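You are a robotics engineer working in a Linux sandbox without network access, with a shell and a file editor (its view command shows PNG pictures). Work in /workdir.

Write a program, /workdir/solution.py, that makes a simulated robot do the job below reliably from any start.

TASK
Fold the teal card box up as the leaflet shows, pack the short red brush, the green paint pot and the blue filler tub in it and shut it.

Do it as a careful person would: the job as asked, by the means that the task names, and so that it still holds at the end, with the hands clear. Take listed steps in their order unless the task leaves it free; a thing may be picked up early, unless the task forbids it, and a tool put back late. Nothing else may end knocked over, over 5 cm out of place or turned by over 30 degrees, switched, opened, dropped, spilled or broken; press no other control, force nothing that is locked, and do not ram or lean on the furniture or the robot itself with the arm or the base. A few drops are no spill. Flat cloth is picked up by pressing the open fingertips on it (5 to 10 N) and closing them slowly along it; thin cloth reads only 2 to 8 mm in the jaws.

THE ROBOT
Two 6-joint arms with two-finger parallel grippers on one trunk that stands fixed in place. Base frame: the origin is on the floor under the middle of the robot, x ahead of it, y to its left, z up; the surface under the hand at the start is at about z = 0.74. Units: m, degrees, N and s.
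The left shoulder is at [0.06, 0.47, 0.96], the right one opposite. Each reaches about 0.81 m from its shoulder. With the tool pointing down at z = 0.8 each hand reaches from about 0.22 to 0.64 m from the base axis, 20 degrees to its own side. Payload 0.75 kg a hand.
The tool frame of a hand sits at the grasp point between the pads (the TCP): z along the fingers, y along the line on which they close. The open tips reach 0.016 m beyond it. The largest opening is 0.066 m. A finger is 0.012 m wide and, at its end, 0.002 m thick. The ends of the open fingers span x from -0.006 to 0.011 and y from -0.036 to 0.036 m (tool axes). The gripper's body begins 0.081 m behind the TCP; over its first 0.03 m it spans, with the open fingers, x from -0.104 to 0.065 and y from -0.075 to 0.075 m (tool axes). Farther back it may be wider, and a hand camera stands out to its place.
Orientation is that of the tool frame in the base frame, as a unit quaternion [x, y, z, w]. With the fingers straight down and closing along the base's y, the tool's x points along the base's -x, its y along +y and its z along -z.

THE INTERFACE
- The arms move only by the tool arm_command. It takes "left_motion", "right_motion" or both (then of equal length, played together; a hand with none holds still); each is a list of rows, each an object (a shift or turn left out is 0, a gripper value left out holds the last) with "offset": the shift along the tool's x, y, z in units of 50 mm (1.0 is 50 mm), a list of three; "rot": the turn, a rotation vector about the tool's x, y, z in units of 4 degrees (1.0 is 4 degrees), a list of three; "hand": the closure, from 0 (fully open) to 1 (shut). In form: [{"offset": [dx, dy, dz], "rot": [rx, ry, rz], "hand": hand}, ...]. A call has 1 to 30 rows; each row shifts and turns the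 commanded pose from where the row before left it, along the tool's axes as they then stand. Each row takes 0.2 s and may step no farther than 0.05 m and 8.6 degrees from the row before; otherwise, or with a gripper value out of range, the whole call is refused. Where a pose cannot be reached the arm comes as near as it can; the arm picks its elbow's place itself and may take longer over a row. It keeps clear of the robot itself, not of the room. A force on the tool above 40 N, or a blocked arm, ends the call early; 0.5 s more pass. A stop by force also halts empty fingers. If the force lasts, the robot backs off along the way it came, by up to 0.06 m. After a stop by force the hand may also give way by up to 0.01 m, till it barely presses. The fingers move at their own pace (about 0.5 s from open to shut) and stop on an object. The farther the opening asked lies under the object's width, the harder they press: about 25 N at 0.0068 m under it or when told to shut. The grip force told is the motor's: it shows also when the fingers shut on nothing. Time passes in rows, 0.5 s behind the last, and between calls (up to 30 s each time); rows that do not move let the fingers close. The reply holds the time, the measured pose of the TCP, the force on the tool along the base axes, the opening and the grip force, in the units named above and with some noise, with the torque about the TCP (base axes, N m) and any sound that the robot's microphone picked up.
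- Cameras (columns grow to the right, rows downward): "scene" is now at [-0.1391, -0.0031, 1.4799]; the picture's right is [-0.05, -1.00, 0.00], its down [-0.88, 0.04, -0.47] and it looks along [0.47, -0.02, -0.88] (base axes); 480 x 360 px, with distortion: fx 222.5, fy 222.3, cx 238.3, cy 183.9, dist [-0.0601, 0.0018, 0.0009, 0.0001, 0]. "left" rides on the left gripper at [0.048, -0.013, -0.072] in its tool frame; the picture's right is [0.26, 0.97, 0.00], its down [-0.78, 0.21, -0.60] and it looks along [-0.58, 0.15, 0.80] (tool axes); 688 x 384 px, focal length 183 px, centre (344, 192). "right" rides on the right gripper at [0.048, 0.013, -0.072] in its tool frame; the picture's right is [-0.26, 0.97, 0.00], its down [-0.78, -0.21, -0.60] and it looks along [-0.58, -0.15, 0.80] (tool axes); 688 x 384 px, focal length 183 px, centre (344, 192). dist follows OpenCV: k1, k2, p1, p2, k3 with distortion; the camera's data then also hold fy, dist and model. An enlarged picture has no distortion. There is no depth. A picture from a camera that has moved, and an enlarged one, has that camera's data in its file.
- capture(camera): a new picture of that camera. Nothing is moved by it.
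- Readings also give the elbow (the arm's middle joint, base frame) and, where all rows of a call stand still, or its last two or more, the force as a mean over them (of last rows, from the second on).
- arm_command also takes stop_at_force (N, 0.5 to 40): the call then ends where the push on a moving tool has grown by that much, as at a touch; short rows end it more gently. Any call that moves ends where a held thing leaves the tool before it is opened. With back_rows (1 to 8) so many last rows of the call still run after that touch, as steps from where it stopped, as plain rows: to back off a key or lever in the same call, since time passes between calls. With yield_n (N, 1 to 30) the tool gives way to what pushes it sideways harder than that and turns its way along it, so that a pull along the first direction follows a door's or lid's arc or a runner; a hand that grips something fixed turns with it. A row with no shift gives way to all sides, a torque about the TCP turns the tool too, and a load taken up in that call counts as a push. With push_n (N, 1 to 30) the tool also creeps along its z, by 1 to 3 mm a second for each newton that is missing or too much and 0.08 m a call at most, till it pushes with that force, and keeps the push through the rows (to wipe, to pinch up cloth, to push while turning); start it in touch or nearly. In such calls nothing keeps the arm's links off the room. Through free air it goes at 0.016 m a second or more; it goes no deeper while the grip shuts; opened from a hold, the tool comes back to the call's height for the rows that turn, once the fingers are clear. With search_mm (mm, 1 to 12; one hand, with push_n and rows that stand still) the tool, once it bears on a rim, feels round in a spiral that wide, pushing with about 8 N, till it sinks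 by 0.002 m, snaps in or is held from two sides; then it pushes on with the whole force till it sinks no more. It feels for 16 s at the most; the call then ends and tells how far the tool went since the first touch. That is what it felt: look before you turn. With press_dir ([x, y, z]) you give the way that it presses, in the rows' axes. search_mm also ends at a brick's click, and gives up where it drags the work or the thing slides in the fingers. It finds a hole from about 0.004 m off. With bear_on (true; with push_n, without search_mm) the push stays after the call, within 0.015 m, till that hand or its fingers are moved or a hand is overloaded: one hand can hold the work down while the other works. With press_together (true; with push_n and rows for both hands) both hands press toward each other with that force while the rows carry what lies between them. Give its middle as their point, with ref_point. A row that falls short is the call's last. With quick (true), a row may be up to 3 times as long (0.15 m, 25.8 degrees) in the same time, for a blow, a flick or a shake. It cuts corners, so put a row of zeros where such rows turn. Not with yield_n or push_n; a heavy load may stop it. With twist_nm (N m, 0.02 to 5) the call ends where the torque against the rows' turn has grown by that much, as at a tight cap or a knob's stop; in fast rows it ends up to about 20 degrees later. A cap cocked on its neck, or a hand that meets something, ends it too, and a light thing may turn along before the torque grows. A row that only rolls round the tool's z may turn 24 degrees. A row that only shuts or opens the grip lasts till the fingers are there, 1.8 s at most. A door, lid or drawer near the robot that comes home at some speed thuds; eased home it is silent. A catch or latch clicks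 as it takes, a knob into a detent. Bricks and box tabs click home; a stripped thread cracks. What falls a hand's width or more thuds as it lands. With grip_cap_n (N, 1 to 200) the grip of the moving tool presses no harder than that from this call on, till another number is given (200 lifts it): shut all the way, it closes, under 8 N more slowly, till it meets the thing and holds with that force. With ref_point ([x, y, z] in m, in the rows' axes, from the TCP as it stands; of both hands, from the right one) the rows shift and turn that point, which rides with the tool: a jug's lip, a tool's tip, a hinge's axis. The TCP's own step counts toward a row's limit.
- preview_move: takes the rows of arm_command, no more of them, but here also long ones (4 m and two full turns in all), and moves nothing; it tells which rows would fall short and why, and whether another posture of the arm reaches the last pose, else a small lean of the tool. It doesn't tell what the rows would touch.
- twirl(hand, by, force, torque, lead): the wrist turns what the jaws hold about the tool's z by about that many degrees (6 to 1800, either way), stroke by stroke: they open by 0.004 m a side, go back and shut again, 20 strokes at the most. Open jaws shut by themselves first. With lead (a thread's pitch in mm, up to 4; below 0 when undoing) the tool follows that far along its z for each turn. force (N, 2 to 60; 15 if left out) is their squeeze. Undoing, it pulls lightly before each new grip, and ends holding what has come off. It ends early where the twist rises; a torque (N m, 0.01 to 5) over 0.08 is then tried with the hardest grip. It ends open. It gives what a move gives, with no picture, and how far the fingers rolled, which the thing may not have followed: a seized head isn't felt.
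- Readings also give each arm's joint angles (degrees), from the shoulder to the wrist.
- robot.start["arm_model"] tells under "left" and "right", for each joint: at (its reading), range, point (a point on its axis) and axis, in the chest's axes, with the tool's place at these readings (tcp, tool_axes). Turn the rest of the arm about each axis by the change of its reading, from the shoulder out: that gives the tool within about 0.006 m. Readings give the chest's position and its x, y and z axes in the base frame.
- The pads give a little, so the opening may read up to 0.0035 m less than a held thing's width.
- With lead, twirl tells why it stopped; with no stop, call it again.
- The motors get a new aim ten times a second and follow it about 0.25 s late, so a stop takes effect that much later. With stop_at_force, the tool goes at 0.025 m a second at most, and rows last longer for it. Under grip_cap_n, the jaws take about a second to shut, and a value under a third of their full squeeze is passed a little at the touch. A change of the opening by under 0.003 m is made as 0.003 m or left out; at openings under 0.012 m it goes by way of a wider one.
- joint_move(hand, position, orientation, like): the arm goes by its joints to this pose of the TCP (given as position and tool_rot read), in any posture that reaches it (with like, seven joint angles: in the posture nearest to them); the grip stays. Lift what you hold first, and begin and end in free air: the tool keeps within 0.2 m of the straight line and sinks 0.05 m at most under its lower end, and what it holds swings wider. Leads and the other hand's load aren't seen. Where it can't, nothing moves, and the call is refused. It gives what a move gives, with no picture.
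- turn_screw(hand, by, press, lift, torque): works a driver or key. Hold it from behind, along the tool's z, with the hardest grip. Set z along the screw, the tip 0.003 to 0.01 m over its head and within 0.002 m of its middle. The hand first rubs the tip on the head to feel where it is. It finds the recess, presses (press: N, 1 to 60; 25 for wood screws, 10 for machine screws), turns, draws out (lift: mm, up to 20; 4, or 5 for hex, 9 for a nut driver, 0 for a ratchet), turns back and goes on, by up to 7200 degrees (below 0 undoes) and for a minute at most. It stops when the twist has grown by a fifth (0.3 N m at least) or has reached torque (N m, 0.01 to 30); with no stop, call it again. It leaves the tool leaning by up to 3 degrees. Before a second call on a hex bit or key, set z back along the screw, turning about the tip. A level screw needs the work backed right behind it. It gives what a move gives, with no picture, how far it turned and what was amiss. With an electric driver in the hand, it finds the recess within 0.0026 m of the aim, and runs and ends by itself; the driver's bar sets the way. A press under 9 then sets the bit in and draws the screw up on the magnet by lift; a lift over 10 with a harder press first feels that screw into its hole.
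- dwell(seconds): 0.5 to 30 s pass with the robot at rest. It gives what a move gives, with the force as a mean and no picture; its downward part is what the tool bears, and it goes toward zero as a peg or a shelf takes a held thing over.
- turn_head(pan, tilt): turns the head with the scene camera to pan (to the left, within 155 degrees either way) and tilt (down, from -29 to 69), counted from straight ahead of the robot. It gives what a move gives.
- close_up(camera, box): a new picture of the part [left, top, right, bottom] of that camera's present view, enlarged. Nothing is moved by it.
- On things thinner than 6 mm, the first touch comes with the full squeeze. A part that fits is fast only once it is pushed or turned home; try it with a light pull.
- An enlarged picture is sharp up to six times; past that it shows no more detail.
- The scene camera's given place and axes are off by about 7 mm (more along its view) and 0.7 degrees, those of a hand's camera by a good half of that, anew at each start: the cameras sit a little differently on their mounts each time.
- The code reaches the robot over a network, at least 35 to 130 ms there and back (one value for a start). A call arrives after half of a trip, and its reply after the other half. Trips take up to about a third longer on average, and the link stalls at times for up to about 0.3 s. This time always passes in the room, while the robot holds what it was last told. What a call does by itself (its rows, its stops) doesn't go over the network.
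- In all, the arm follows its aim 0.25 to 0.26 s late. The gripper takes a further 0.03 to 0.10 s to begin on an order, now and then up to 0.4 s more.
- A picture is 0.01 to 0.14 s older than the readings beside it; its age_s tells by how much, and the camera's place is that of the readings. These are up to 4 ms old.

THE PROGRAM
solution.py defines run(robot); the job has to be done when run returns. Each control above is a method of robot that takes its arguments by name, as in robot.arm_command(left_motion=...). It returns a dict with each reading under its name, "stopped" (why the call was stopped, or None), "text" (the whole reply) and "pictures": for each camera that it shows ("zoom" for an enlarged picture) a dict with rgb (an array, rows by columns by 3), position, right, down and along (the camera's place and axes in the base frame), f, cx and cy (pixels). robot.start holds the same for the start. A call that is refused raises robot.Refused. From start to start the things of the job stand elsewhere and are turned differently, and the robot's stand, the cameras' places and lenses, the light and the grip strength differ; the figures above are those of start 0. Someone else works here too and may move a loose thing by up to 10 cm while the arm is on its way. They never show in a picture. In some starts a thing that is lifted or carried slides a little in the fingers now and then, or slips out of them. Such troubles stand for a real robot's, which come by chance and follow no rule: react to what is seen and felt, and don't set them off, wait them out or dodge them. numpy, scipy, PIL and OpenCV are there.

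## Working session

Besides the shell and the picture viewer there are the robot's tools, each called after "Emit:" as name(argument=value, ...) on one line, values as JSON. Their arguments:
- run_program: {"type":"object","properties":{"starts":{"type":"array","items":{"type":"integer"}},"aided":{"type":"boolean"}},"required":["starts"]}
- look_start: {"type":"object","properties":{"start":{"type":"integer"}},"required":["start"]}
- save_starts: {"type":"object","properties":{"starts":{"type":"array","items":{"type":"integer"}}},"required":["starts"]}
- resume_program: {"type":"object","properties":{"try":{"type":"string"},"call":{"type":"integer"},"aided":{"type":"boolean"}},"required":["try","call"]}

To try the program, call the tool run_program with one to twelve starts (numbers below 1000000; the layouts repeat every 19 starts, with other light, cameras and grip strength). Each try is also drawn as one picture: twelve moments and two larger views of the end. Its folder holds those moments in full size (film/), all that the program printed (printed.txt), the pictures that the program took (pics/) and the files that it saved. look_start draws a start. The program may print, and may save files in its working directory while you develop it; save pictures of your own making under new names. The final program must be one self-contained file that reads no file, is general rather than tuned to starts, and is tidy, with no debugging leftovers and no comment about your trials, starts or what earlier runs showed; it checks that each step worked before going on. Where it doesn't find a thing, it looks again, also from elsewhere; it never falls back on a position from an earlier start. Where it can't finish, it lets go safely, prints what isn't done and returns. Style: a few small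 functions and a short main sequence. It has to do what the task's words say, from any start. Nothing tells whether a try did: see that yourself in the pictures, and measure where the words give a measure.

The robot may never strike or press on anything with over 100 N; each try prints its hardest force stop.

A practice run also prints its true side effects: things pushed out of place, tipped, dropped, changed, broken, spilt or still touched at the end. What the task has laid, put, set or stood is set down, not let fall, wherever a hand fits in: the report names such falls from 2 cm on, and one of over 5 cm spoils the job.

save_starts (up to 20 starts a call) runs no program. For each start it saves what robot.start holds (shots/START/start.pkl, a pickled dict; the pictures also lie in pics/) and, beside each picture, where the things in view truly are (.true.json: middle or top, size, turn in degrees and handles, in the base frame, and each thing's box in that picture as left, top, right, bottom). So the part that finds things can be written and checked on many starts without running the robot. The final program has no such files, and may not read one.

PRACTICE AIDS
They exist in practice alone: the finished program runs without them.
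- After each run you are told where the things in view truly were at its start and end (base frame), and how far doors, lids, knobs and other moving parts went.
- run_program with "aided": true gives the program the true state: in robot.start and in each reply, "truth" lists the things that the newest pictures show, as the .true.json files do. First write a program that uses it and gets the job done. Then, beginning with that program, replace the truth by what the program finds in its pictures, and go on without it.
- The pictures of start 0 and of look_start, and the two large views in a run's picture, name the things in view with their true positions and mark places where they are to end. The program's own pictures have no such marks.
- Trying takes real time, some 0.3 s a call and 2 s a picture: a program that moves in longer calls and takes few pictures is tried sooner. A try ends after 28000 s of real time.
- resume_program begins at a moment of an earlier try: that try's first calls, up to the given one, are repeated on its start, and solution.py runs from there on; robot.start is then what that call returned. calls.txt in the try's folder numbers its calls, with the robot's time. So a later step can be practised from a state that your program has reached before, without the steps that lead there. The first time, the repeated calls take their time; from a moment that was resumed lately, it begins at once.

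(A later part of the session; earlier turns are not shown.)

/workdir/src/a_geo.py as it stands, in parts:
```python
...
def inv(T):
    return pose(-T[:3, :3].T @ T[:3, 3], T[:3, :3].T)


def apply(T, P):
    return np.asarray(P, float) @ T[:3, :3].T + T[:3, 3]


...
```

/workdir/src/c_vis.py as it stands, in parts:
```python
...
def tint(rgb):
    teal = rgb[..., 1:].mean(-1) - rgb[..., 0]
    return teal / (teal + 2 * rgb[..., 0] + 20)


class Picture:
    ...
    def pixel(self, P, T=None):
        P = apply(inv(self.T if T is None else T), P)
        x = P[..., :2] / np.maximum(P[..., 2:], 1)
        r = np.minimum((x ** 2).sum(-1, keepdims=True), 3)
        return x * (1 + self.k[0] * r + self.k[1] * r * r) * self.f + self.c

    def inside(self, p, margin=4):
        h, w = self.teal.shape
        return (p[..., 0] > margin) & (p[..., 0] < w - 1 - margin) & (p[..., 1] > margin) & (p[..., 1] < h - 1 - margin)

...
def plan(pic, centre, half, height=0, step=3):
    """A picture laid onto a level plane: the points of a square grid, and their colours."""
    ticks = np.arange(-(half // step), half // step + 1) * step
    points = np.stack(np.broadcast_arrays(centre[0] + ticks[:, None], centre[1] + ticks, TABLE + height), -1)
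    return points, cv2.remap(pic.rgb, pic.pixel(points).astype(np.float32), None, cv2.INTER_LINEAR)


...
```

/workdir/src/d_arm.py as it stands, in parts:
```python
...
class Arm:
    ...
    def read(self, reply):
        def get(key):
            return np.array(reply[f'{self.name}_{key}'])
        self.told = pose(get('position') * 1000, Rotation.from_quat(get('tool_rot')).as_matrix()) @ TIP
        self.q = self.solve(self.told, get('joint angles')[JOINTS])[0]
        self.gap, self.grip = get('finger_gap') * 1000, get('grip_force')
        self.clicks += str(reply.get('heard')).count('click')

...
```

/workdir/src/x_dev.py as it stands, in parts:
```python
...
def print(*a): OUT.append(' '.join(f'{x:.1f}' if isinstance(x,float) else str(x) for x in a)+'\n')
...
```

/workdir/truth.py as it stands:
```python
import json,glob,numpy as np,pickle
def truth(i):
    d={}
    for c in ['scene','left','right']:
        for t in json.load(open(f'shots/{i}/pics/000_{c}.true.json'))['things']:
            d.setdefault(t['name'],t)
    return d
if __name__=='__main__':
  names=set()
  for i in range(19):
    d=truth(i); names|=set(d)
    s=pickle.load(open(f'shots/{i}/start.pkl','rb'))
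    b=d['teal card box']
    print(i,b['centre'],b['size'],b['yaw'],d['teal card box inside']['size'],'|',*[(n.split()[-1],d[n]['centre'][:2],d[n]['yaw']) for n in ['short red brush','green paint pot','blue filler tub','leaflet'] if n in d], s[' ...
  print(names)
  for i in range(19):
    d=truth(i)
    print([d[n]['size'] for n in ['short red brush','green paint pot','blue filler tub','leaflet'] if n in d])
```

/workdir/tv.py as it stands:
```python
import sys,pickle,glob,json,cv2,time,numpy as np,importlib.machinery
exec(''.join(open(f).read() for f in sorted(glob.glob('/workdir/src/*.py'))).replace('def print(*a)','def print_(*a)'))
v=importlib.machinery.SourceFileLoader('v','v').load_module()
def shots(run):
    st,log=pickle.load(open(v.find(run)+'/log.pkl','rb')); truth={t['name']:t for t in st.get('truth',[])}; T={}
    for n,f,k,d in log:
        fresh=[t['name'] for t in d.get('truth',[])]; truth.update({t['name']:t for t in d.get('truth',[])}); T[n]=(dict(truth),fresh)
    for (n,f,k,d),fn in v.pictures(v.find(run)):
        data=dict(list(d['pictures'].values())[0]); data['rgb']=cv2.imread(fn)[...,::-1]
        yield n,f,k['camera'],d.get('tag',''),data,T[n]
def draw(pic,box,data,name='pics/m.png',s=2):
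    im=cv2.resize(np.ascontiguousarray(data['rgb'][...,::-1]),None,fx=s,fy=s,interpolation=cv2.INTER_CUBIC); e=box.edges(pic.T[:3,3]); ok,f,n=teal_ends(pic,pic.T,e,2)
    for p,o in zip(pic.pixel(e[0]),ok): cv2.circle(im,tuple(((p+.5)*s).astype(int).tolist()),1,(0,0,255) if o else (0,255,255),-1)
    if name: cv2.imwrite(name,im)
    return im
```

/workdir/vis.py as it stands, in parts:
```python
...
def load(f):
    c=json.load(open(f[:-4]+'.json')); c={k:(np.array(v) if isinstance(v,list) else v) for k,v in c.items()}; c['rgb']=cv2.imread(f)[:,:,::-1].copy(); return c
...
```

```bash
cd /workdir && grep -v "^TEXT" runs/062_start79/out.txt | cut -c1-180 | sed -n '/== 3/,$p' | head -32; for s in 81 89; do echo; grep -v "^TEXT" runs/062_start$s/out.txt | cut -c1-160 | sed -n '/== 9/,$p' | grep -v "^  \| up \| off \| held" | head -42; done
```

```text
== 3 folding the far side up t 150.3
[98] . pinned box [393.8 -78.5   0. ] [ 0.  -0.1 -8.6]  | gap 49.9 err [-1.3 -3.7  1.8] F [ -1.   3. -12.]
[100] . hauled box [383.4 -72.2   0.2] [ 0.1  0.  -6.9]  | gap 49.9 err [-1.5  0.4  2.1] F [-3.  3. -2.]
[106] . pinned box [383.9 -73.5   0.2] [ 0.  -0.  -6.9]  | gap 58.1 err [ 0.7 -4.3  1.6] F [ -4.   6. -15.]
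[109] . touch box [383.9 -73.4   0.1] [ 0.1 -0.  -6.9] fS=0 | gap 64.5 err [-1.8  1.2  0.6] F [-20.  -4.  -3.]
[110] . up 18 [41.2 11.7] box [382.6 -73.2  -0. ] [ 0.1  0.1 -7.6] fS=14 | gap 65.0 err [-3.1 -0.3 -1.6] F [-18.  -2.  -6.]
[111] . more 29 [38.9 18.6] box [382.3 -73.2   0.1] [ 0.1 -0.  -7.8] fS=24 | gap 64.9 err [-2.6 -0.8 -1.3] F [-19.  -2.  -7.]
[112] . more 29 [38.4 19. ] box [382.1 -73.1   0. ] [ 0.1  0.  -7.9] fS=24 | gap 64.7 err [-3.  -0.8 -0.8] F [-18.  -1. -10.]
[112] . held 28 [38.4 19. ] box [382.1 -73.1   0. ] [ 0.1  0.  -7.9] fS=24 | gap 64.7 err [-3.  -0.8 -0.8] F [-18.  -1. -10.]
[114] . off box [382.  -73.2   0.1] [ 0.1 -0.  -7.9] fS=8 | gap 62.1 err [-0.4 -1.4 -0.5] F [-1. -1.  4.]
[116] . under box [382.  -73.2   0. ] [ 0.1  0.1 -7.9] fS=9 | gap 60.7 err [0.5 1.  1.2] F [-12.  -3.  -2.]
[118] . top 135/143 box [381.8 -73.1  -0. ] [ 0.2  0.  -8.1] fS=138 | gap 24.1 err [-0.   0.8  2.7] F [-5. -1. -5.]
[119] . top 137 box [381.7 -73.1  -0.2] [ 0.2 -0.  -8.1] fS=140 | gap 23.7 err [3.  1.3 5.2] F [-3.  1. -8.]
[120] . top 140 box [381.7 -73.1  -0.2] [ 0.2  0.  -8.1] fS=143 | gap 23.4 err [3.5 1.4 6.9] F [-4. -0. -9.]
[121] . top 142 box [381.8 -73.1  -0.1] [ 0.2 -0.  -8.1] fS=145 | gap 23.1 err [3.9 1.2 7.6] F [ -3.   0. -10.]
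[129] measured fS=-6(88) fF=12(-17) fB=11(-17) at [384.7 -69.4] -7.9
[134] . pinned box [382.3 -73.6   0.1] [ 0.1  0.  -8. ]  | gap 58.1 err [ 0.8 -3.4  1.6] F [ -4.   6. -14.]
[137] . touch box [386.4 -72.9   0.1] [ 0.1  0.1 -7.6] fS=88 | gap 62.1 err [-24.7  12.    1.5] F [ -9.   1. -12.]
[138] . up 22 [5.8 0.9] box [386.4 -72.9   0.1] [ 0.1  0.1 -7.7] fS=88 | gap 63.4 err [-37.5  21.  -11.1] F [-9. -5.  2.]
[138] . held 22 [5.8 0.9] box [386.4 -72.9   0.1] [ 0.1  0.1 -7.7] fS=88 | gap 63.4 err [-37.5  21.  -11.1] F [-9. -5.  2.]
[140] . off box [386.3 -73.    0.1] [ 0.1  0.1 -7.8] fS=88 | gap 61.7 err [-0.8 -1.4  1.1] F [1. 1. 1.]
[142] . touch box [387.4 -72.3   0.2] [ 0.1  0.1 -7.6] fS=88 | gap 62.0 err [-37.5  20.1   2.1] F [ -4.   3. -11.]
[143] . up 27 [4.1 0.5] box [390.5 -70.8   0.1] [ 0.   0.  -7.9] fS=88 | gap 63.6 err [-39.3  21.5 -11.3] F [-10.  -4.   1.]
[143] . held 27 [4.1 0.5] box [390.5 -70.8   0.1] [ 0.   0.  -7.9] fS=88 | gap 63.6 err [-39.3  21.5 -11.3] F [-10.  -4.   1.]
[145] . off box [390.2 -71.    0.1] [ 0.  0. -8.] fS=88 | gap 61.7 err [-1.2 -1.5  0.7] F [0. 0. 1.]
[147] . touch box [394.2 -69.1   0.1] [ 0.  -0.  -7.7] fS=88 | gap 62.1 err [-32.7  17.2   2.1] F [ -6.   5. -16.]
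[148] . up 22 [5.4 0.7] box [396.6 -68.3   0. ] [ 0.1 -0.  -8.5] fS=88 | gap 63.6 err [-38.   19.1 -11.1] F [-14.  -7.   4.]
[148] . held 22 [5.4 0.7] box [396.6 -68.3   0. ] [ 0.1 -0.  -8.5] fS=88 | gap 63.6 err [-38.   19.1 -11.1] F [-14.  -7.   4.]
[150] . off box [396.2 -68.5   0. ] [ 0.1 -0.  -8.7] fS=88 | gap 61.7 err [ 0.  -1.2  0. ] F [ 1.  1. -3.]
[152] . touch box [396.9 -68.2   0. ] [ 0.1 -0.  -8.6] fS=88 | gap 62.4 err [-43.7  23.8   2.3] F [ -6.   2. -13.]
[153] . up 194 [0.1 0.7] box [396.6 -68.5   0. ] [ 0.1 -0.  -9. ] fS=88 | gap 64.0 err [-43.4  22.8 -10.9] F [-14.  -8.   4.]
[153] . held 194 [0.1 0.7] box [396.6 -68.5   0. ] [ 0.1 -0.  -9. ] fS=88 | gap 64.0 err [-43.4  22.8 -10.9] F [-14.  -8.   4.]

[399] . gripped box [366.7   0.4   0.2] [-0.2  0.  -0.3] F=90 | gap 8.6 err [-2.6 -3.8  0.5] F [-0.  2.  1.]
[406] . pinned box [334.3  77.9   0.1] [ 0.  -0.1 -0.7]  | gap 57.4 err [-4.2 -4.   1.2] F [ -3.   8. -13.]
[409] . touch box [334.3  77.9   0.3] [ 0.1 -0.  -0.7] fW=0 | gap 66.0 err [-2.9  1.8  0.8] F [-21.  -4.   4.]
[411] . more 31 [24.8  9.8] box [342.7  78.8   0.3] [ 0.1 -0.  -4.6] fW=14 | gap 65.6 err [-9.1 -3.9 -6.5] F [-17.  -0.  -3.]
[415] . touch box [342.9  78.8   0.3] [ 0.1  0.  -4.7] fW=0 | gap 66.0 err [-2.5 -1.   0.7] F [-21.  -3.   1.]
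STOPPED 417 stopped in row 2 (left hand): the force on the tool passed its limit at 40 N (the readings are from after the stop); the commanded pose is now the m
folding the far wing up: a move fell short: stopped in row 2 (left hand): the force on the tool passed its limit at 40 N (the readings are from after the stop);
[422] look err [ 2.7  0.9 -0.2] moved [15.1  6.5 -2.1]
[424] measured fW=0(1) at [357.   87.7] -6.4
[430] . gripped box [357.3  81.7   0.2] [-0.2  0.  -6.9] F=90 | gap 8.6 err [-1.5 -3.1 -0.1] F [-1.  2.  2.]
[437] . pinned box [332.1  79.2   0.1] [ 0.  -0.1 -0.8]  | gap 57.4 err [-3.2 -3.7  1.5] F [-4. 11. -9.]
[440] . touch box [332.7  79.6  -0.1] [-0. -0. -1.] fW=1 | gap 66.0 err [-3.4  0.2  0.8] F [-20.  -3.   2.]
[442] . more 32 [25.5  9.7] box [340.3  80.4   0.2] [ 0.  -0.1 -4.5] fW=14 | gap 65.8 err [-8.1 -4.9 -7.3] F [-18.  -1.  -2.]
[446] . touch box [342.5  81.3   0.3] [ 0.1  0.  -5.5] fW=0 | gap 66.0 err [-4.  -1.3  1. ] F [-21.  -3.   1.]
[449] look err [ 2.6  0.8 -0.4] moved [14.5  6.7 -2.6]
[451] . touch box [356.   87.2   0.3] [ 0.1 -0.  -7.8] fW=0 | gap 65.8 err [-3.6 -0.4  1.1] F [-21.  -2.  -4.]
[456] . touch box [363.   88.    0.3] [  0.1  -0.1 -11.3] fW=1 | gap 66.0 err [-4.7 -0.3  1.1] F [-23.  -3.  -2.]
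[466] measured fW=3(0) at [363.7  84.8] -15.8
[472] . gripped box [364.4  80.7   0.1] [ -0.2  -0.  -16.6] F=90 | gap 8.6 err [-1.1 -1.5  0.2] F [-3.  2.  6.]
[479] . pinned box [330.2  80.3   0. ] [-0.  -0.1 -1.1]  | gap 57.6 err [-3.3 -1.9  1.1] F [-4. 11. -8.]
[482] . touch box [330.2  80.3   0.3] [ 0.1  0.  -1.1] fW=0 | gap 66.0 err [-2.3  1.4  0.8] F [-20.  -3.   2.]
[484] . more 32 [-14.3   5.5] box [347.8  86.6   0.4] [ 0.1 -0.  -3.9] fW=0 | gap 62.0 err [-45.7  16.1 -10.3] F [ 1. -1.  4.]
[486] look err [ 2.   0.9 -0.3] moved [17.3  6.7 -2.6]
[488] . touch box [348.6  87.1   0.3] [ 0.1 -0.  -4.4] fW=0 | gap 66.0 err [-3.8 -0.7  1.1] F [-22.  -3.   2.]
[490] . more 32 [-17.4   5.2] box [357.8  87.9   0.4] [ 0.1 -0.  -7.5] fW=0 | gap 62.0 err [-48.7  16.6 -10.6] F [-0. -0.  5.]
[494] . touch box [358.6  88.    0.3] [ 0.1 -0.1 -7.9] fW=0 | gap 66.0 err [-3.7 -1.3  1.1] F [-21.  -1.  -4.]
[499] . touch box [364.8  88.6  -0.2] [ -0.   -0.  -11.1] fW=1 | gap 66.0 err [-3.9 -0.6  0.9] F [-23.  -2.  -2.]
[509] measured fW=0(1) at [367.5  88.9] -15.5
Traceback (most recent call last):
<run_path>.Trouble: folding the far wing up

end t 1042.3 calls 510

[319] . gripped box [361.    6.5   0.3] [-0.1  0.1  0.2] F=90 | gap 8.3 err [-2.8 -1.6 -1.3] F [-2.  4.  8.]
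[326] . pinned box [328.2  87.4   0.1] [ 0.1 -0.1  0.7]  | gap 58.6 err [-5.  -3.9  1.8] F [ -2.   7. -11.]
[329] . touch box [328.5  87.4   0. ] [-0.  -0.1  0.5] fW=0 | gap 64.3 err [-1.7  1.9  1.4] F [-21.  -4.   1.]
[331] . more 32 [23.8  9. ] box [337.3  90.    0.1] [ 0.  -0.1 -3.9] fW=12 | gap 64.3 err [-9.  -3.7 -8. ] F [-16.   0.  -4.]
[335] . touch box [338.6  90.5   0. ] [ 0.  -0.  -4.4] fW=0 | gap 64.6 err [-3.3  0.2  1.2] F [-21.  -3.  -0.]
[337] . more 32 [-10.9   4.2] box [351.1  95.6   0. ] [ 0.  -0.1 -7.2] fW=0 | gap 61.8 err [-42.2  12.5 -11.6] F [-4. -0. -1.]
[341] . touch box [351.4  95.6   0.1] [ 0.  -0.1 -7.4] fW=0 | gap 64.6 err [-2.7  1.2  1.6] F [-21.  -2.  -5.]
[346] . touch box [359.   96.1   0.2] [  0.1   0.  -11.5] fW=1 | gap 64.6 err [-4.7  0.1  1.7] F [-23.  -3.  -3.]
STOPPED 347 stopped in row 7 (left hand): the force on the tool passed its limit at 40 N (the readings are from after the stop); the commanded pose is now the m
folding the far wing up: a move fell short: stopped in row 7 (left hand): the force on the tool passed its limit at 40 N (the readings are from after the stop);
[354] measured fW=0(2) at [373.2  93.9] -18.1
[360] . gripped box [369.4  95.4   0.1] [ -0.    0.  -17.8] F=90 | gap 8.3 err [-1.  -2.1 -0.2] F [-2.  1.  5.]
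[367] . pinned box [327.8  84.8   0.1] [ 0.  -0.1 -0.2]  | gap 58.6 err [-5.  -3.5  1.6] F [ -1.   3. -14.]
[370] . touch box [328.5  85.    0.1] [ 0.  -0.1 -0.5] fW=1 | gap 64.3 err [-2.4  1.3  1.2] F [-20.  -3.  -0.]
[375] . touch box [338.1  89.2   0.2] [ 0. -0. -5.] fW=0 | gap 64.3 err [-3.6  0.1  1.5] F [-21.  -3.  -0.]
[380] . touch box [350.8  93.5   0.1] [ 0.  -0.1 -9.6] fW=0 | gap 64.6 err [-4.8 -0.5  1.4] F [-22.  -3.  -2.]
[385] . touch box [360.9  95.9   0.1] [  0.   -0.1 -13.3] fW=0 | gap 64.3 err [-5.  -0.3  1.6] F [-20.   1. -10.]
[393] look err [0.2 0.4 0.1] moved [-11.1 -10.2  -2.1]
[395] measured fW=0(0) at [365.7  84.2] -23.2
[401] . gripped box [362.1  85.7   0. ] [ -0.2  -0.1 -22.8] F=90 | gap 8.3 err [-0.3 -1.9 -0.7] F [-2.  1.  4.]
[408] . pinned box [325.9  85.9   0.1] [ 0.  -0.1 -0. ]  | gap 58.2 err [-3.7 -4.1  1.6] F [-4. 12. -9.]
[411] . touch box [326.3  86.2   0.2] [-0.  -0.1 -0.3] fW=0 | gap 64.0 err [-1.8  1.6  1.3] F [-18.  -1.  -5.]
[416] . touch box [334.9  89.5   0.2] [ 0.  -0.  -4.4] fW=1 | gap 64.6 err [-3.3  0.5  1.4] F [-20.  -2.  -2.]
[421] . touch box [348.5  94.4   0.2] [ 0.1 -0.  -8.4] fW=0 | gap 64.3 err [-4.3  0.2  1.5] F [-20.  -1.  -5.]
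STOPPED 422 stopped in row 7 (left hand): the force on the tool passed its limit at 40 N (the readings are from after the stop); the commanded pose is now the m
folding the far wing up: a move fell short: stopped in row 7 (left hand): the force on the tool passed its limit at 40 N (the readings are from after the stop);
[429] measured fW=3(0) at [360.5  93.7] -11.9
Traceback (most recent call last):
<run_path>.Trouble: folding the far wing up

end t 841.0 calls 430
```

```bash
cd /workdir && cat dry.py; ./v 062_start79 2 0.8 128 129 && cp pics/m.png pics/m1.png; ./v 062_start90 3 0.5 l z | tail -1; grep -c . runs/062_start90/calls.txt; sed -n 14,36p runs/062_start90/calls.txt | tr '\n' ';'
```

```text
#!/usr/bin/env python3
"""dry.py start [-v]: kinematic run of solution.py with clearance checks per call"""
import sys,pickle,numpy as np
from scipy.spatial import cKDTree
from scipy.spatial.transform import Rotation
import solution as S
from truth import truth
def cube(x,y,s,d=8):
    g=[np.linspace(a,b,max(2,int((b-a)/d)+1)) for a,b in (x,y,s)]; P=np.stack(np.meshgrid(*g,indexing='ij'),-1)
    m=np.ones(P.shape[:3],bool); m[1:-1,1:-1,1:-1]=0; return P[m]*[1,1,-1]
def body(side): return np.vstack([cube((-25,25),(-75,75),(97,125)),cube((15,63),(-25-13*side,25-13*side),(72,115)),cube((-107,0),(-25,25),(122,170)),cube((-30,30),(-35,35),(125,240))])
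BODY={1:body(1),-1:body(-1)}
def fingers(gap):
    P=[]
    for s in np.arange(0,97,4.):
        w=min(5+.3*s,25); t=min(2+.38*s,30)
        for x in np.linspace(-w,w,5):
            for y in (0,t): P+=[(x,gap/2+y,-s),(x,-gap/2-y,-s)]
    return np.array(P)
def box_cloud(box):
    out={}
    for n,(_,_,_,o) in S.PANELS.items():
        o=np.array(o,np.float32); g=np.stack(np.meshgrid(np.arange(o[:,0].min(),o[:,0].max(),5),np.arange(o[:,1].min(),o[:,1].max(),5)),-1).reshape(-1,2)
        g=np.array([p for p in g if S.cv2.pointPolygonTest(o,(float(p[0]),float(p[1])),False)>=0]+[a+(b-a)*t for a,b in zip(o,np.roll(o,1,0)) for t in np.linspace(0,1,20)])
        out[n]=np.c_[g,np.full(len(g),1.4)]
    return out
CLOUD=box_cloud(None)
class Fake:
    Refused=RuntimeError
    def __init__(s,n):
        s.start=pickle.load(open(f'shots/{n}/start.pkl','rb')); s.start['truth']=list(truth(n).values()); s.steps=[]; s.t=0; s.arms={}; s.gap={'left':66,'right':66}; s.n=0
    def reply(s):
        r={'stopped':None,'time_s':s.t,'text':'','heard':'click'}
        for n,a in s.arms.items():
            T=a.chain(a.aimed)[0]@S.inv(S.TIP)
            r.update({n+'_position':T[:3,3]/1000,n+'_tool_rot':Rotation.from_matrix(T[:3,:3]).as_quat(),n+'_joint angles':np.insert(a.aimed,2,0),n+'_finger_gap':max(s.gap[n],HELD[n])/1000,n+'_contact_force':[0,0,0],n+'_grip_force':0})
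        return r
    def arm_command(s,**k):
        s.t+=0.7+0.2*max(len(v) for a,v in k.items() if a.endswith('motion'))
        if s.steps:
            W={}
            def low(k,v,info=''):
                if k not in W or v<W[k][0]: W[k]=(v,info)
            box=DEV[0].box; cl={n:S.apply(box.panel(n),P) for n,P in CLOUD.items()}; names=np.concatenate([[n]*len(P) for n,P in cl.items()]); tree=cKDTree(np.vstack(list(cl.values())))
            for a,T,gap,q in s.steps[::-1][::1 if len(s.steps)<8 else 3][::-1]:
                if gap is not None: s.gap[a.name]=gap
                B=S.apply(T,BODY[a.side]); F=S.apply(T,fingers(s.gap[a.name])); o=s.arms['left' if a.name=='right' else 'right']; O=S.apply(o.goal,np.vstack([BODY[o.side],fingers(s.gap[o.name])])); A=np.vstack([B,F])
                low('hands',cKDTree(O).query(A)[0].min()); low('platform',np.maximum(A[:,0]-175,A[:,2]-833).min()); low('table',B[:,2].min()-740)
                dd,ii=tree.query(B); low('body-box',dd.min(),names[ii[dd.argmin()]])
                for t in DEV[0].things:
                    if t.T is not None and t is not DEV[0].carried: low('thing',np.maximum(np.linalg.norm(A[:,None,:2]-t.spine(t.T),axis=-1).min(1)-t.width/2,A[:,2]-t.T[2,3]-t.height).min(),t.name)
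                dd,ii=STAND.query(A); low('leaflet',dd.min(),str(STAND.data[ii[dd.argmin()]].round()))
                low('reach',600-np.linalg.norm(T[:3,3]-216*T[:3,2]-[60,470*a.side,960])); low('J5',min(q[4],126-q[4])); low('J46',175-max(abs(q[3]),abs(q[5]))); low('maxx',600-A[A[:,2]<900,0].max(initial=0))
            lim=dict(hands=11,platform=18,table=15,reach=8,J5=13,J46=8,maxx=-999,thing=5,leaflet=14); lim['body-box']=8
            bad={k:v for k,v in W.items() if v[0]<lim[k] or '-v' in sys.argv}
            import inspect
            if bad: S.print('  !!',a.name,'/'.join(f'{f.function}:{f.lineno}' for f in inspect.stack()[3:8] if f.function not in('follow','against','ensure','work','act','<module>')),' '.join(f'{k}={v[0]:.0f}{v[1]}' for k,v in bad.items()),'q',q.round())
        for a,T,gap,q in s.steps:
            if gap is not None: s.gap[a.name]=gap
        s.steps=[]; return s.reply()
    def joint_move(s,**k): s.t+=2; return s.reply()
    def turn_head(s,**k): return s.reply()
    def dwell(s,seconds): s.t+=seconds; return s.reply()
    def capture(s,camera): return {'pictures':{camera:s.start['pictures'][camera]}}
    def close_up(s,camera,box): return {'pictures':{'zoom':s.start['pictures'][camera]}}
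DEV=[]; N=int(sys.argv[1]); fake=Fake(N); S.RESUME=None; S.STOP=99; TR=truth(N); HELD={'left':0,'right':0}
def stand(x,y,yaw):
    P=[(-85+150*t,v,265*t) for t in np.linspace(0,1,50) for v in np.linspace(-210,210,70)]+[(-85+a*162+b*107,v,195*b) for a in np.linspace(0,1,25) for b in np.linspace(0,1-a,25) for v in(-120,120)]+[(u,v,2) for u in np.linspace(-96,96,20) for v in np.linspace(-210,210,60)]
    return S.apply(S.on_table(x,y,yaw+90),P)
LF=pickle.load(open('stands.pkl','rb')).get(N%19,{}).get(False,(700,50,-90))
STAND=cKDTree(np.vstack([stand(*LF),stand(*{17:(582,-330),5:(580,-530),9:(578,-530),4:(626,-360)}.get(N%19,(LF[0]-20,-450)),90)]))
old=S.Arm.command_for
def cf(a,step):
    r=old(a,step); fake.steps.append((a,step.T,step.gap,a.aimed)); return r
S.Arm.command_for=cf
D=S.Dev
def bearings(d):
    fake.arms={'left':d.L,'right':d.R}; d.clear_hands(); d.box.T=S.true_box(TR).T; pic=S.Picture(fake.start['pictures']['scene']); fit=S.locate_camera(pic,pic.T,d.box,(8,5,3,2,2))
    if fit: pic.T=fit[0]
    d.near,d.left=S.table_edges(pic); S.print('edges',d.near,d.left)
    for t in d.things: q=TR[S.ITEM[t.name]]; t.T=S.on_table(*np.array(q['centre'][:2])*1000,q['yaw'])
D.get_bearings=bearings
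for n in 'look rep snap mark find'.split(): setattr(D,n,lambda *a,**k:None)
D.inspect=lambda d,*n:d.box.angle[n[0]]; S.measure=lambda *a:None; S.Thing.find=lambda *a:None; S.Arm.picture=S.Arm.find_mount=lambda a:None; D.measured=lambda *a:None; S.Arm.calibrate=lambda a,b:a.views.append(0); D.recentre=lambda d:None
_c,_g,_a=D.carry,D.grip_wall,D.astride
def carry(d,thing,T,nod,to):
    S.print('   carry',thing.name,T[:2,3],S.heading(T[:3,0]),'nod',nod,'->',to[:2,3]); HELD['left']=thing.width-1; d.carried=thing; _c(d,thing,T,nod,to); d.carried=None; thing.T=to; HELD['left']=0
def grip(d,arm,*a): HELD[arm.name]=3; h=_g(d,arm,*a); HELD[arm.name]=0; return h
def astride(d,arm,wall,lid,*a):
    d.box.angle.update({'back wall':max(wall,41),'lid':lid}); return _a(d,arm,wall,lid,*a)
D.carry,D.grip_wall,D.astride,D.carried=carry,grip,astride,None
d=D(fake); DEV.append(d); fake.arms={'left':d.L,'right':d.R}
try: S.work(d)
except Exception:
    import traceback; S.print(traceback.format_exc()[-700:])
O=[l for l in S.OUT if not l.startswith(('left e','right e','hand sees','span'))]; O=[l for l,m in zip(O,O[1:]+['==']) if not(l.strip().startswith('==') and not m.startswith('  !!'))]
print('#####',N); print(''.join(l for l in dict.fromkeys(O) if '-c' in sys.argv or not l.startswith(('   carry','edges')))[:2500],'time',round(fake.t))
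runs/062_start79 2
runs/062_start90 48
83
14 14.6 s capture;15 18.2 s arm_command;16 22.6 s arm_command;17 22.7 s close_up;18 23.0 s close_up;19 23.2 s capture;20 26.5 s arm_command;21 26.6 s close_up;22 26.9 s close_up;23 27.0 s capture;24 30.5 s arm_command;25 30.6 s close_up;26 30.9 s close_up;27 31.1 s capture;28 34.3 s arm_command;29 34.4 s close_up;30 34.8 s close_up;31 34.9 s capture;32 38.0 s arm_command;33 38.1 s close_up;34 38.4 s close_up;35 38.6 s capture;36 42.5 s arm_command;
```

View /workdir/pics/m1.png

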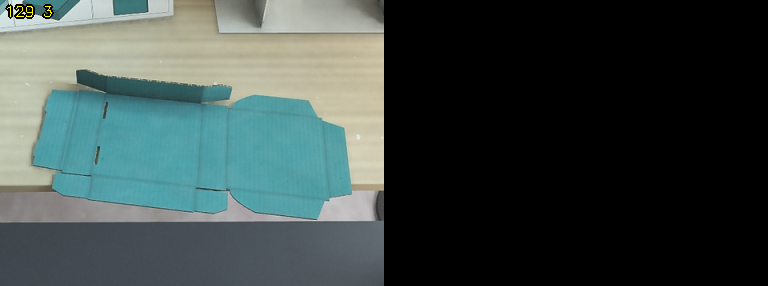

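```bash
cd /workdir && ./v 062_start90 2 0.75 19 23 18 22
```

```text
runs/062_start90 4
```

View /workdir/pics/m.png

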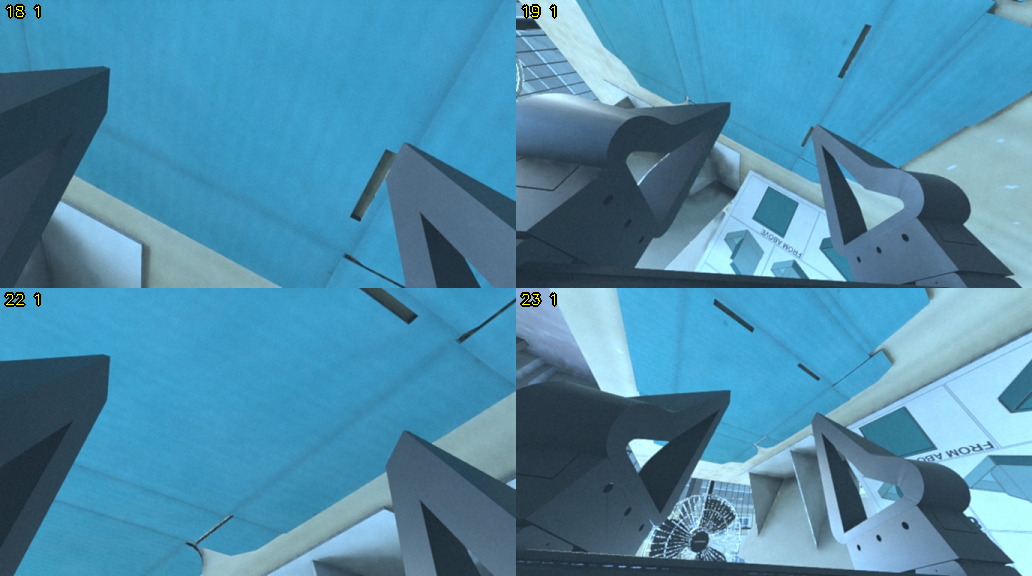

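```bash
cd /workdir && ls shots | wc -l; ls runs/062_start90/pics | head -5; cat > t15.py <<'E'
exec(open('tv.py').read())
import os
fs=[(int(d.split('/')[1]),d+'/pics') for d in glob.glob('shots/*')]+[(int(d.split('start')[1]),d+'/pics') for d in glob.glob('runs/06*')]
fs=dict(fs); print(len(fs), os.listdir(fs[1]), os.listdir(fs[90])[:4])
E
python3 t15.py; python3 - <<'E'
import cv2,numpy as np,glob
T=[cv2.resize(cv2.imread(f'/workdir/shots/{s}/pics/000_{c}.png'),(344,192)) for s in (0,1,2) for c in ('left','right','scene')]
cv2.imwrite('/workdir/pics/m.png',np.vstack([np.hstack(T[i:i+3]) for i in (0,3,6)]))
E
```

```text
59
000_left.json
000_left.png
000_right.json
000_right.png
000_scene.json
82 ['000_scene.png', '000_left.json', '000_left.png', '000_scene.json', '000_scene.true.json', '000_right.true.json', '000_right.png', '000_left.true.json', '000_right.json'] ['050_zoom.json', '021_zoom.png', '007_zoom.json', '016_right.json']
```

View /workdir/pics/m.png

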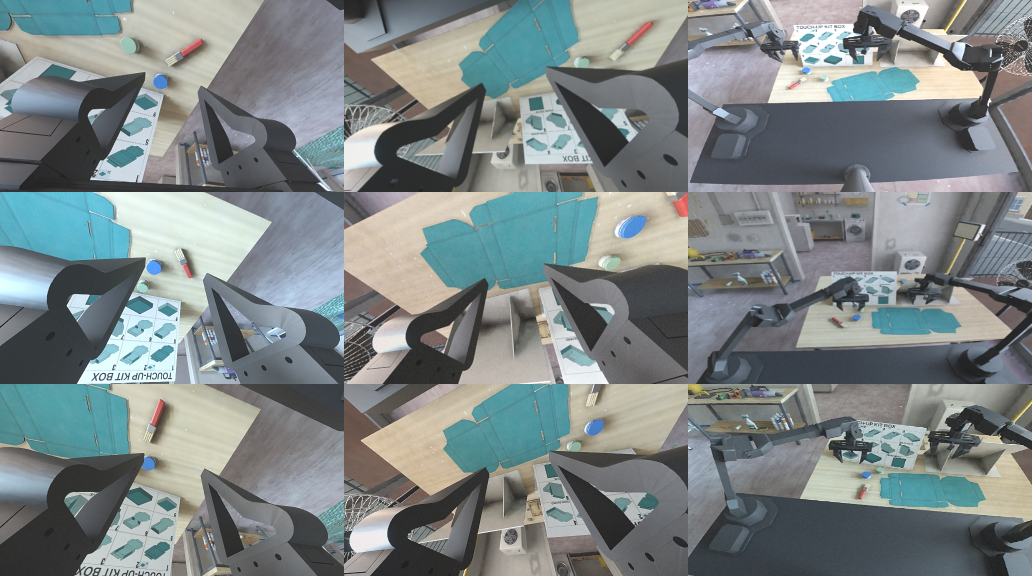

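```bash
cd /workdir && cat > t15.py <<'E'
exec(open('tv.py').read())
from truth import truth
def colours(pic,box):
    pts,rgb=plan(pic,(400,0),330,0,6); p=pic.pixel(pts); ok=pic.inside(p)&(apply(inv(pic.T),pts)[...,2]>30)&(pts[...,0]>310)&(pts[...,0]<500)
    c=rgb[ok]
    if len(c)<100: return None
    wood=np.median(c[c[:,0]>np.percentile(c[:,0],80)],0)
    t=tint(c); card=np.median(c[(t>0.22)&(c[:,1]>70)],0) if ((t>0.22)&(c[:,1]>70)).sum()>30 else np.full(3,np.nan)
    return wood,card
if __name__=='__main__':
    R={}
    for s in range(59):
        st=pickle.load(open(f'shots/{s}/start.pkl','rb'))
        for c,d in st['pictures'].items():
            r=colours(Picture(d),None)
            if r: R.setdefault(c,[]).append([r[0][1],r[0][0]/r[0][1],r[0][2]/r[0][1],tint(r[0]),r[1][1],r[1][0]/r[1][1],r[1][2]/r[1][1],tint(r[1])])
    np.set_printoptions(precision=2)
    for c,r in R.items(): print(c,len(r)); print(np.nanpercentile(r,[0,5,50,95,100],axis=0))
    for run in '062_start90','062_start79':
      for n,f,cam,tag,data,T in shots(run):
        if n<45 and (f=='capture' or cam=='scene'):
            r=colours(Picture(data),None)
            if r: print(n,cam,r[0].round(),r[0][[0,2]]/r[0][1],r[1].round(),r[1][[0,2]]/r[1][1])
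E
python3 t15.py 2>/dev/null
```

```text
scene 59
[[165.42   0.91   0.88  -0.06 127.9    0.49   1.03   0.26]
 [174.49   0.96   0.89  -0.04 132.19   0.51   1.05   0.27]
 [203.05   1.     0.92  -0.02 155.72   0.54   1.08   0.3 ]
 [231.3    1.04   0.97   0.01 176.05   0.56   1.13   0.32]
 [238.82   1.06   0.98   0.04 186.87   0.57   1.14   0.35]]
right 59
[[158.63   0.94   0.86  -0.07 118.93   0.51   1.02   0.25]
 [165.26   0.96   0.89  -0.05 129.69   0.52   1.03   0.27]
 [201.5    1.01   0.91  -0.02 152.59   0.54   1.07   0.29]
 [229.77   1.04   0.94   0.   175.55   0.56   1.11   0.31]
 [253.93   1.1    0.95   0.02 197.79   0.59   1.11   0.32]]
left 59
[[129.5    0.94   0.86  -0.06  95.43   0.5    0.99   0.26]
 [167.2    0.97   0.89  -0.05 121.75   0.51   1.04   0.27]
 [198.24   1.     0.92  -0.02 148.73   0.53   1.08   0.3 ]
 [244.74   1.04   0.95   0.   184.76   0.56   1.11   0.32]
 [254.7    1.07   0.99   0.02 218.61   0.57   1.13   0.34]]
5 scene [197. 186. 167.] [1.06 0.9 ] [ 83. 146. 154.] [0.57 1.06]
6 scene [189. 179. 162.] [1.06 0.91] [ 83. 146. 155.] [0.56 1.06]
8 scene [176. 164. 159.] [1.07 0.97] [ 82. 144. 153.] [0.57 1.06]
10 right [168. 157. 139.] [1.08 0.89] [ 72. 129. 135.] [0.56 1.05]
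12 scene [174. 162. 156.] [1.07 0.96] [ 82. 144. 152.] [0.57 1.05]
14 right [ 77. 131. 138.] [0.58 1.05] [ 72. 127. 133.] [0.57 1.05]
17 scene [176. 166. 156.] [1.06 0.94] [ 82. 145. 153.] [0.57 1.06]
19 left [141. 183. 194.] [0.77 1.06] [ 65. 162. 206.] [0.4  1.27]
21 scene [184. 175. 160.] [1.05 0.92] [ 82. 145. 154.] [0.57 1.06]
23 left [ 71. 171. 216.] [0.42 1.26] [ 67. 166. 212.] [0.41 1.27]
25 scene [173. 164. 160.] [1.06 0.98] [ 82. 146. 154.] [0.57 1.06]
27 left [136. 177. 190.] [0.77 1.07] [ 58. 147. 191.] [0.4 1.3]
29 scene [184. 175. 161.] [1.05 0.92] [ 82. 146. 154.] [0.57 1.06]
31 left [149. 194. 208.] [0.77 1.07] [ 62. 156. 200.] [0.4  1.29]
33 scene [149. 159. 160.] [0.94 1.01] [ 82. 146. 154.] [0.57 1.06]
35 left [142. 186. 200.] [0.77 1.08] [ 62. 152. 196.] [0.4  1.29]
38 scene [175. 163. 156.] [1.07 0.96] [ 81. 144. 151.] [0.57 1.05]
39 right [161. 150. 133.] [1.07 0.88] [ 69. 122. 128.] [0.57 1.05]
42 scene [176. 166. 155.] [1.06 0.93] [ 82. 145. 153.] [0.57 1.06]
44 left [130. 170. 179.] [0.77 1.05] [ 60. 151. 193.] [0.4  1.27]
5 scene [207. 211. 190.] [0.98 0.9 ] [ 89. 169. 175.] [0.53 1.04]
6 scene [200. 202. 179.] [0.99 0.89] [ 84. 161. 167.] [0.52 1.04]
8 scene [200. 202. 181.] [0.99 0.89] [ 82. 159. 165.] [0.52 1.04]
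10 right [182. 175. 155.] [1.04 0.88] [ 86. 159. 164.] [0.54 1.03]
12 scene [199. 201. 179.] [0.99 0.89] [ 82. 159. 165.] [0.52 1.04]
14 right [216. 208. 183.] [1.04 0.88] [ 93. 171. 177.] [0.54 1.04]
16 scene [200. 203. 182.] [0.99 0.89] [ 83. 159. 165.] [0.52 1.04]
17 right [ 93. 164. 166.] [0.57 1.01] [ 86. 159. 165.] [0.54 1.04]
20 scene [197. 199. 177.] [0.99 0.89] [ 83. 160. 167.] [0.52 1.04]
22 left [236. 237. 216.] [1.   0.91] [103. 193. 207.] [0.53 1.07]
24 scene [198. 200. 178.] [0.99 0.89] [ 83. 160. 167.] [0.52 1.04]
26 left [219. 218. 202.] [1.   0.92] [ 90. 169. 181.] [0.53 1.07]
29 scene [199. 203. 182.] [0.98 0.89] [ 84. 161. 169.] [0.52 1.05]
31 left [240. 241. 223.] [1.   0.92] [nan nan nan] [nan nan]
38 scene [199. 203. 181.] [0.98 0.89] [ 84. 162. 169.] [0.52 1.05]
```

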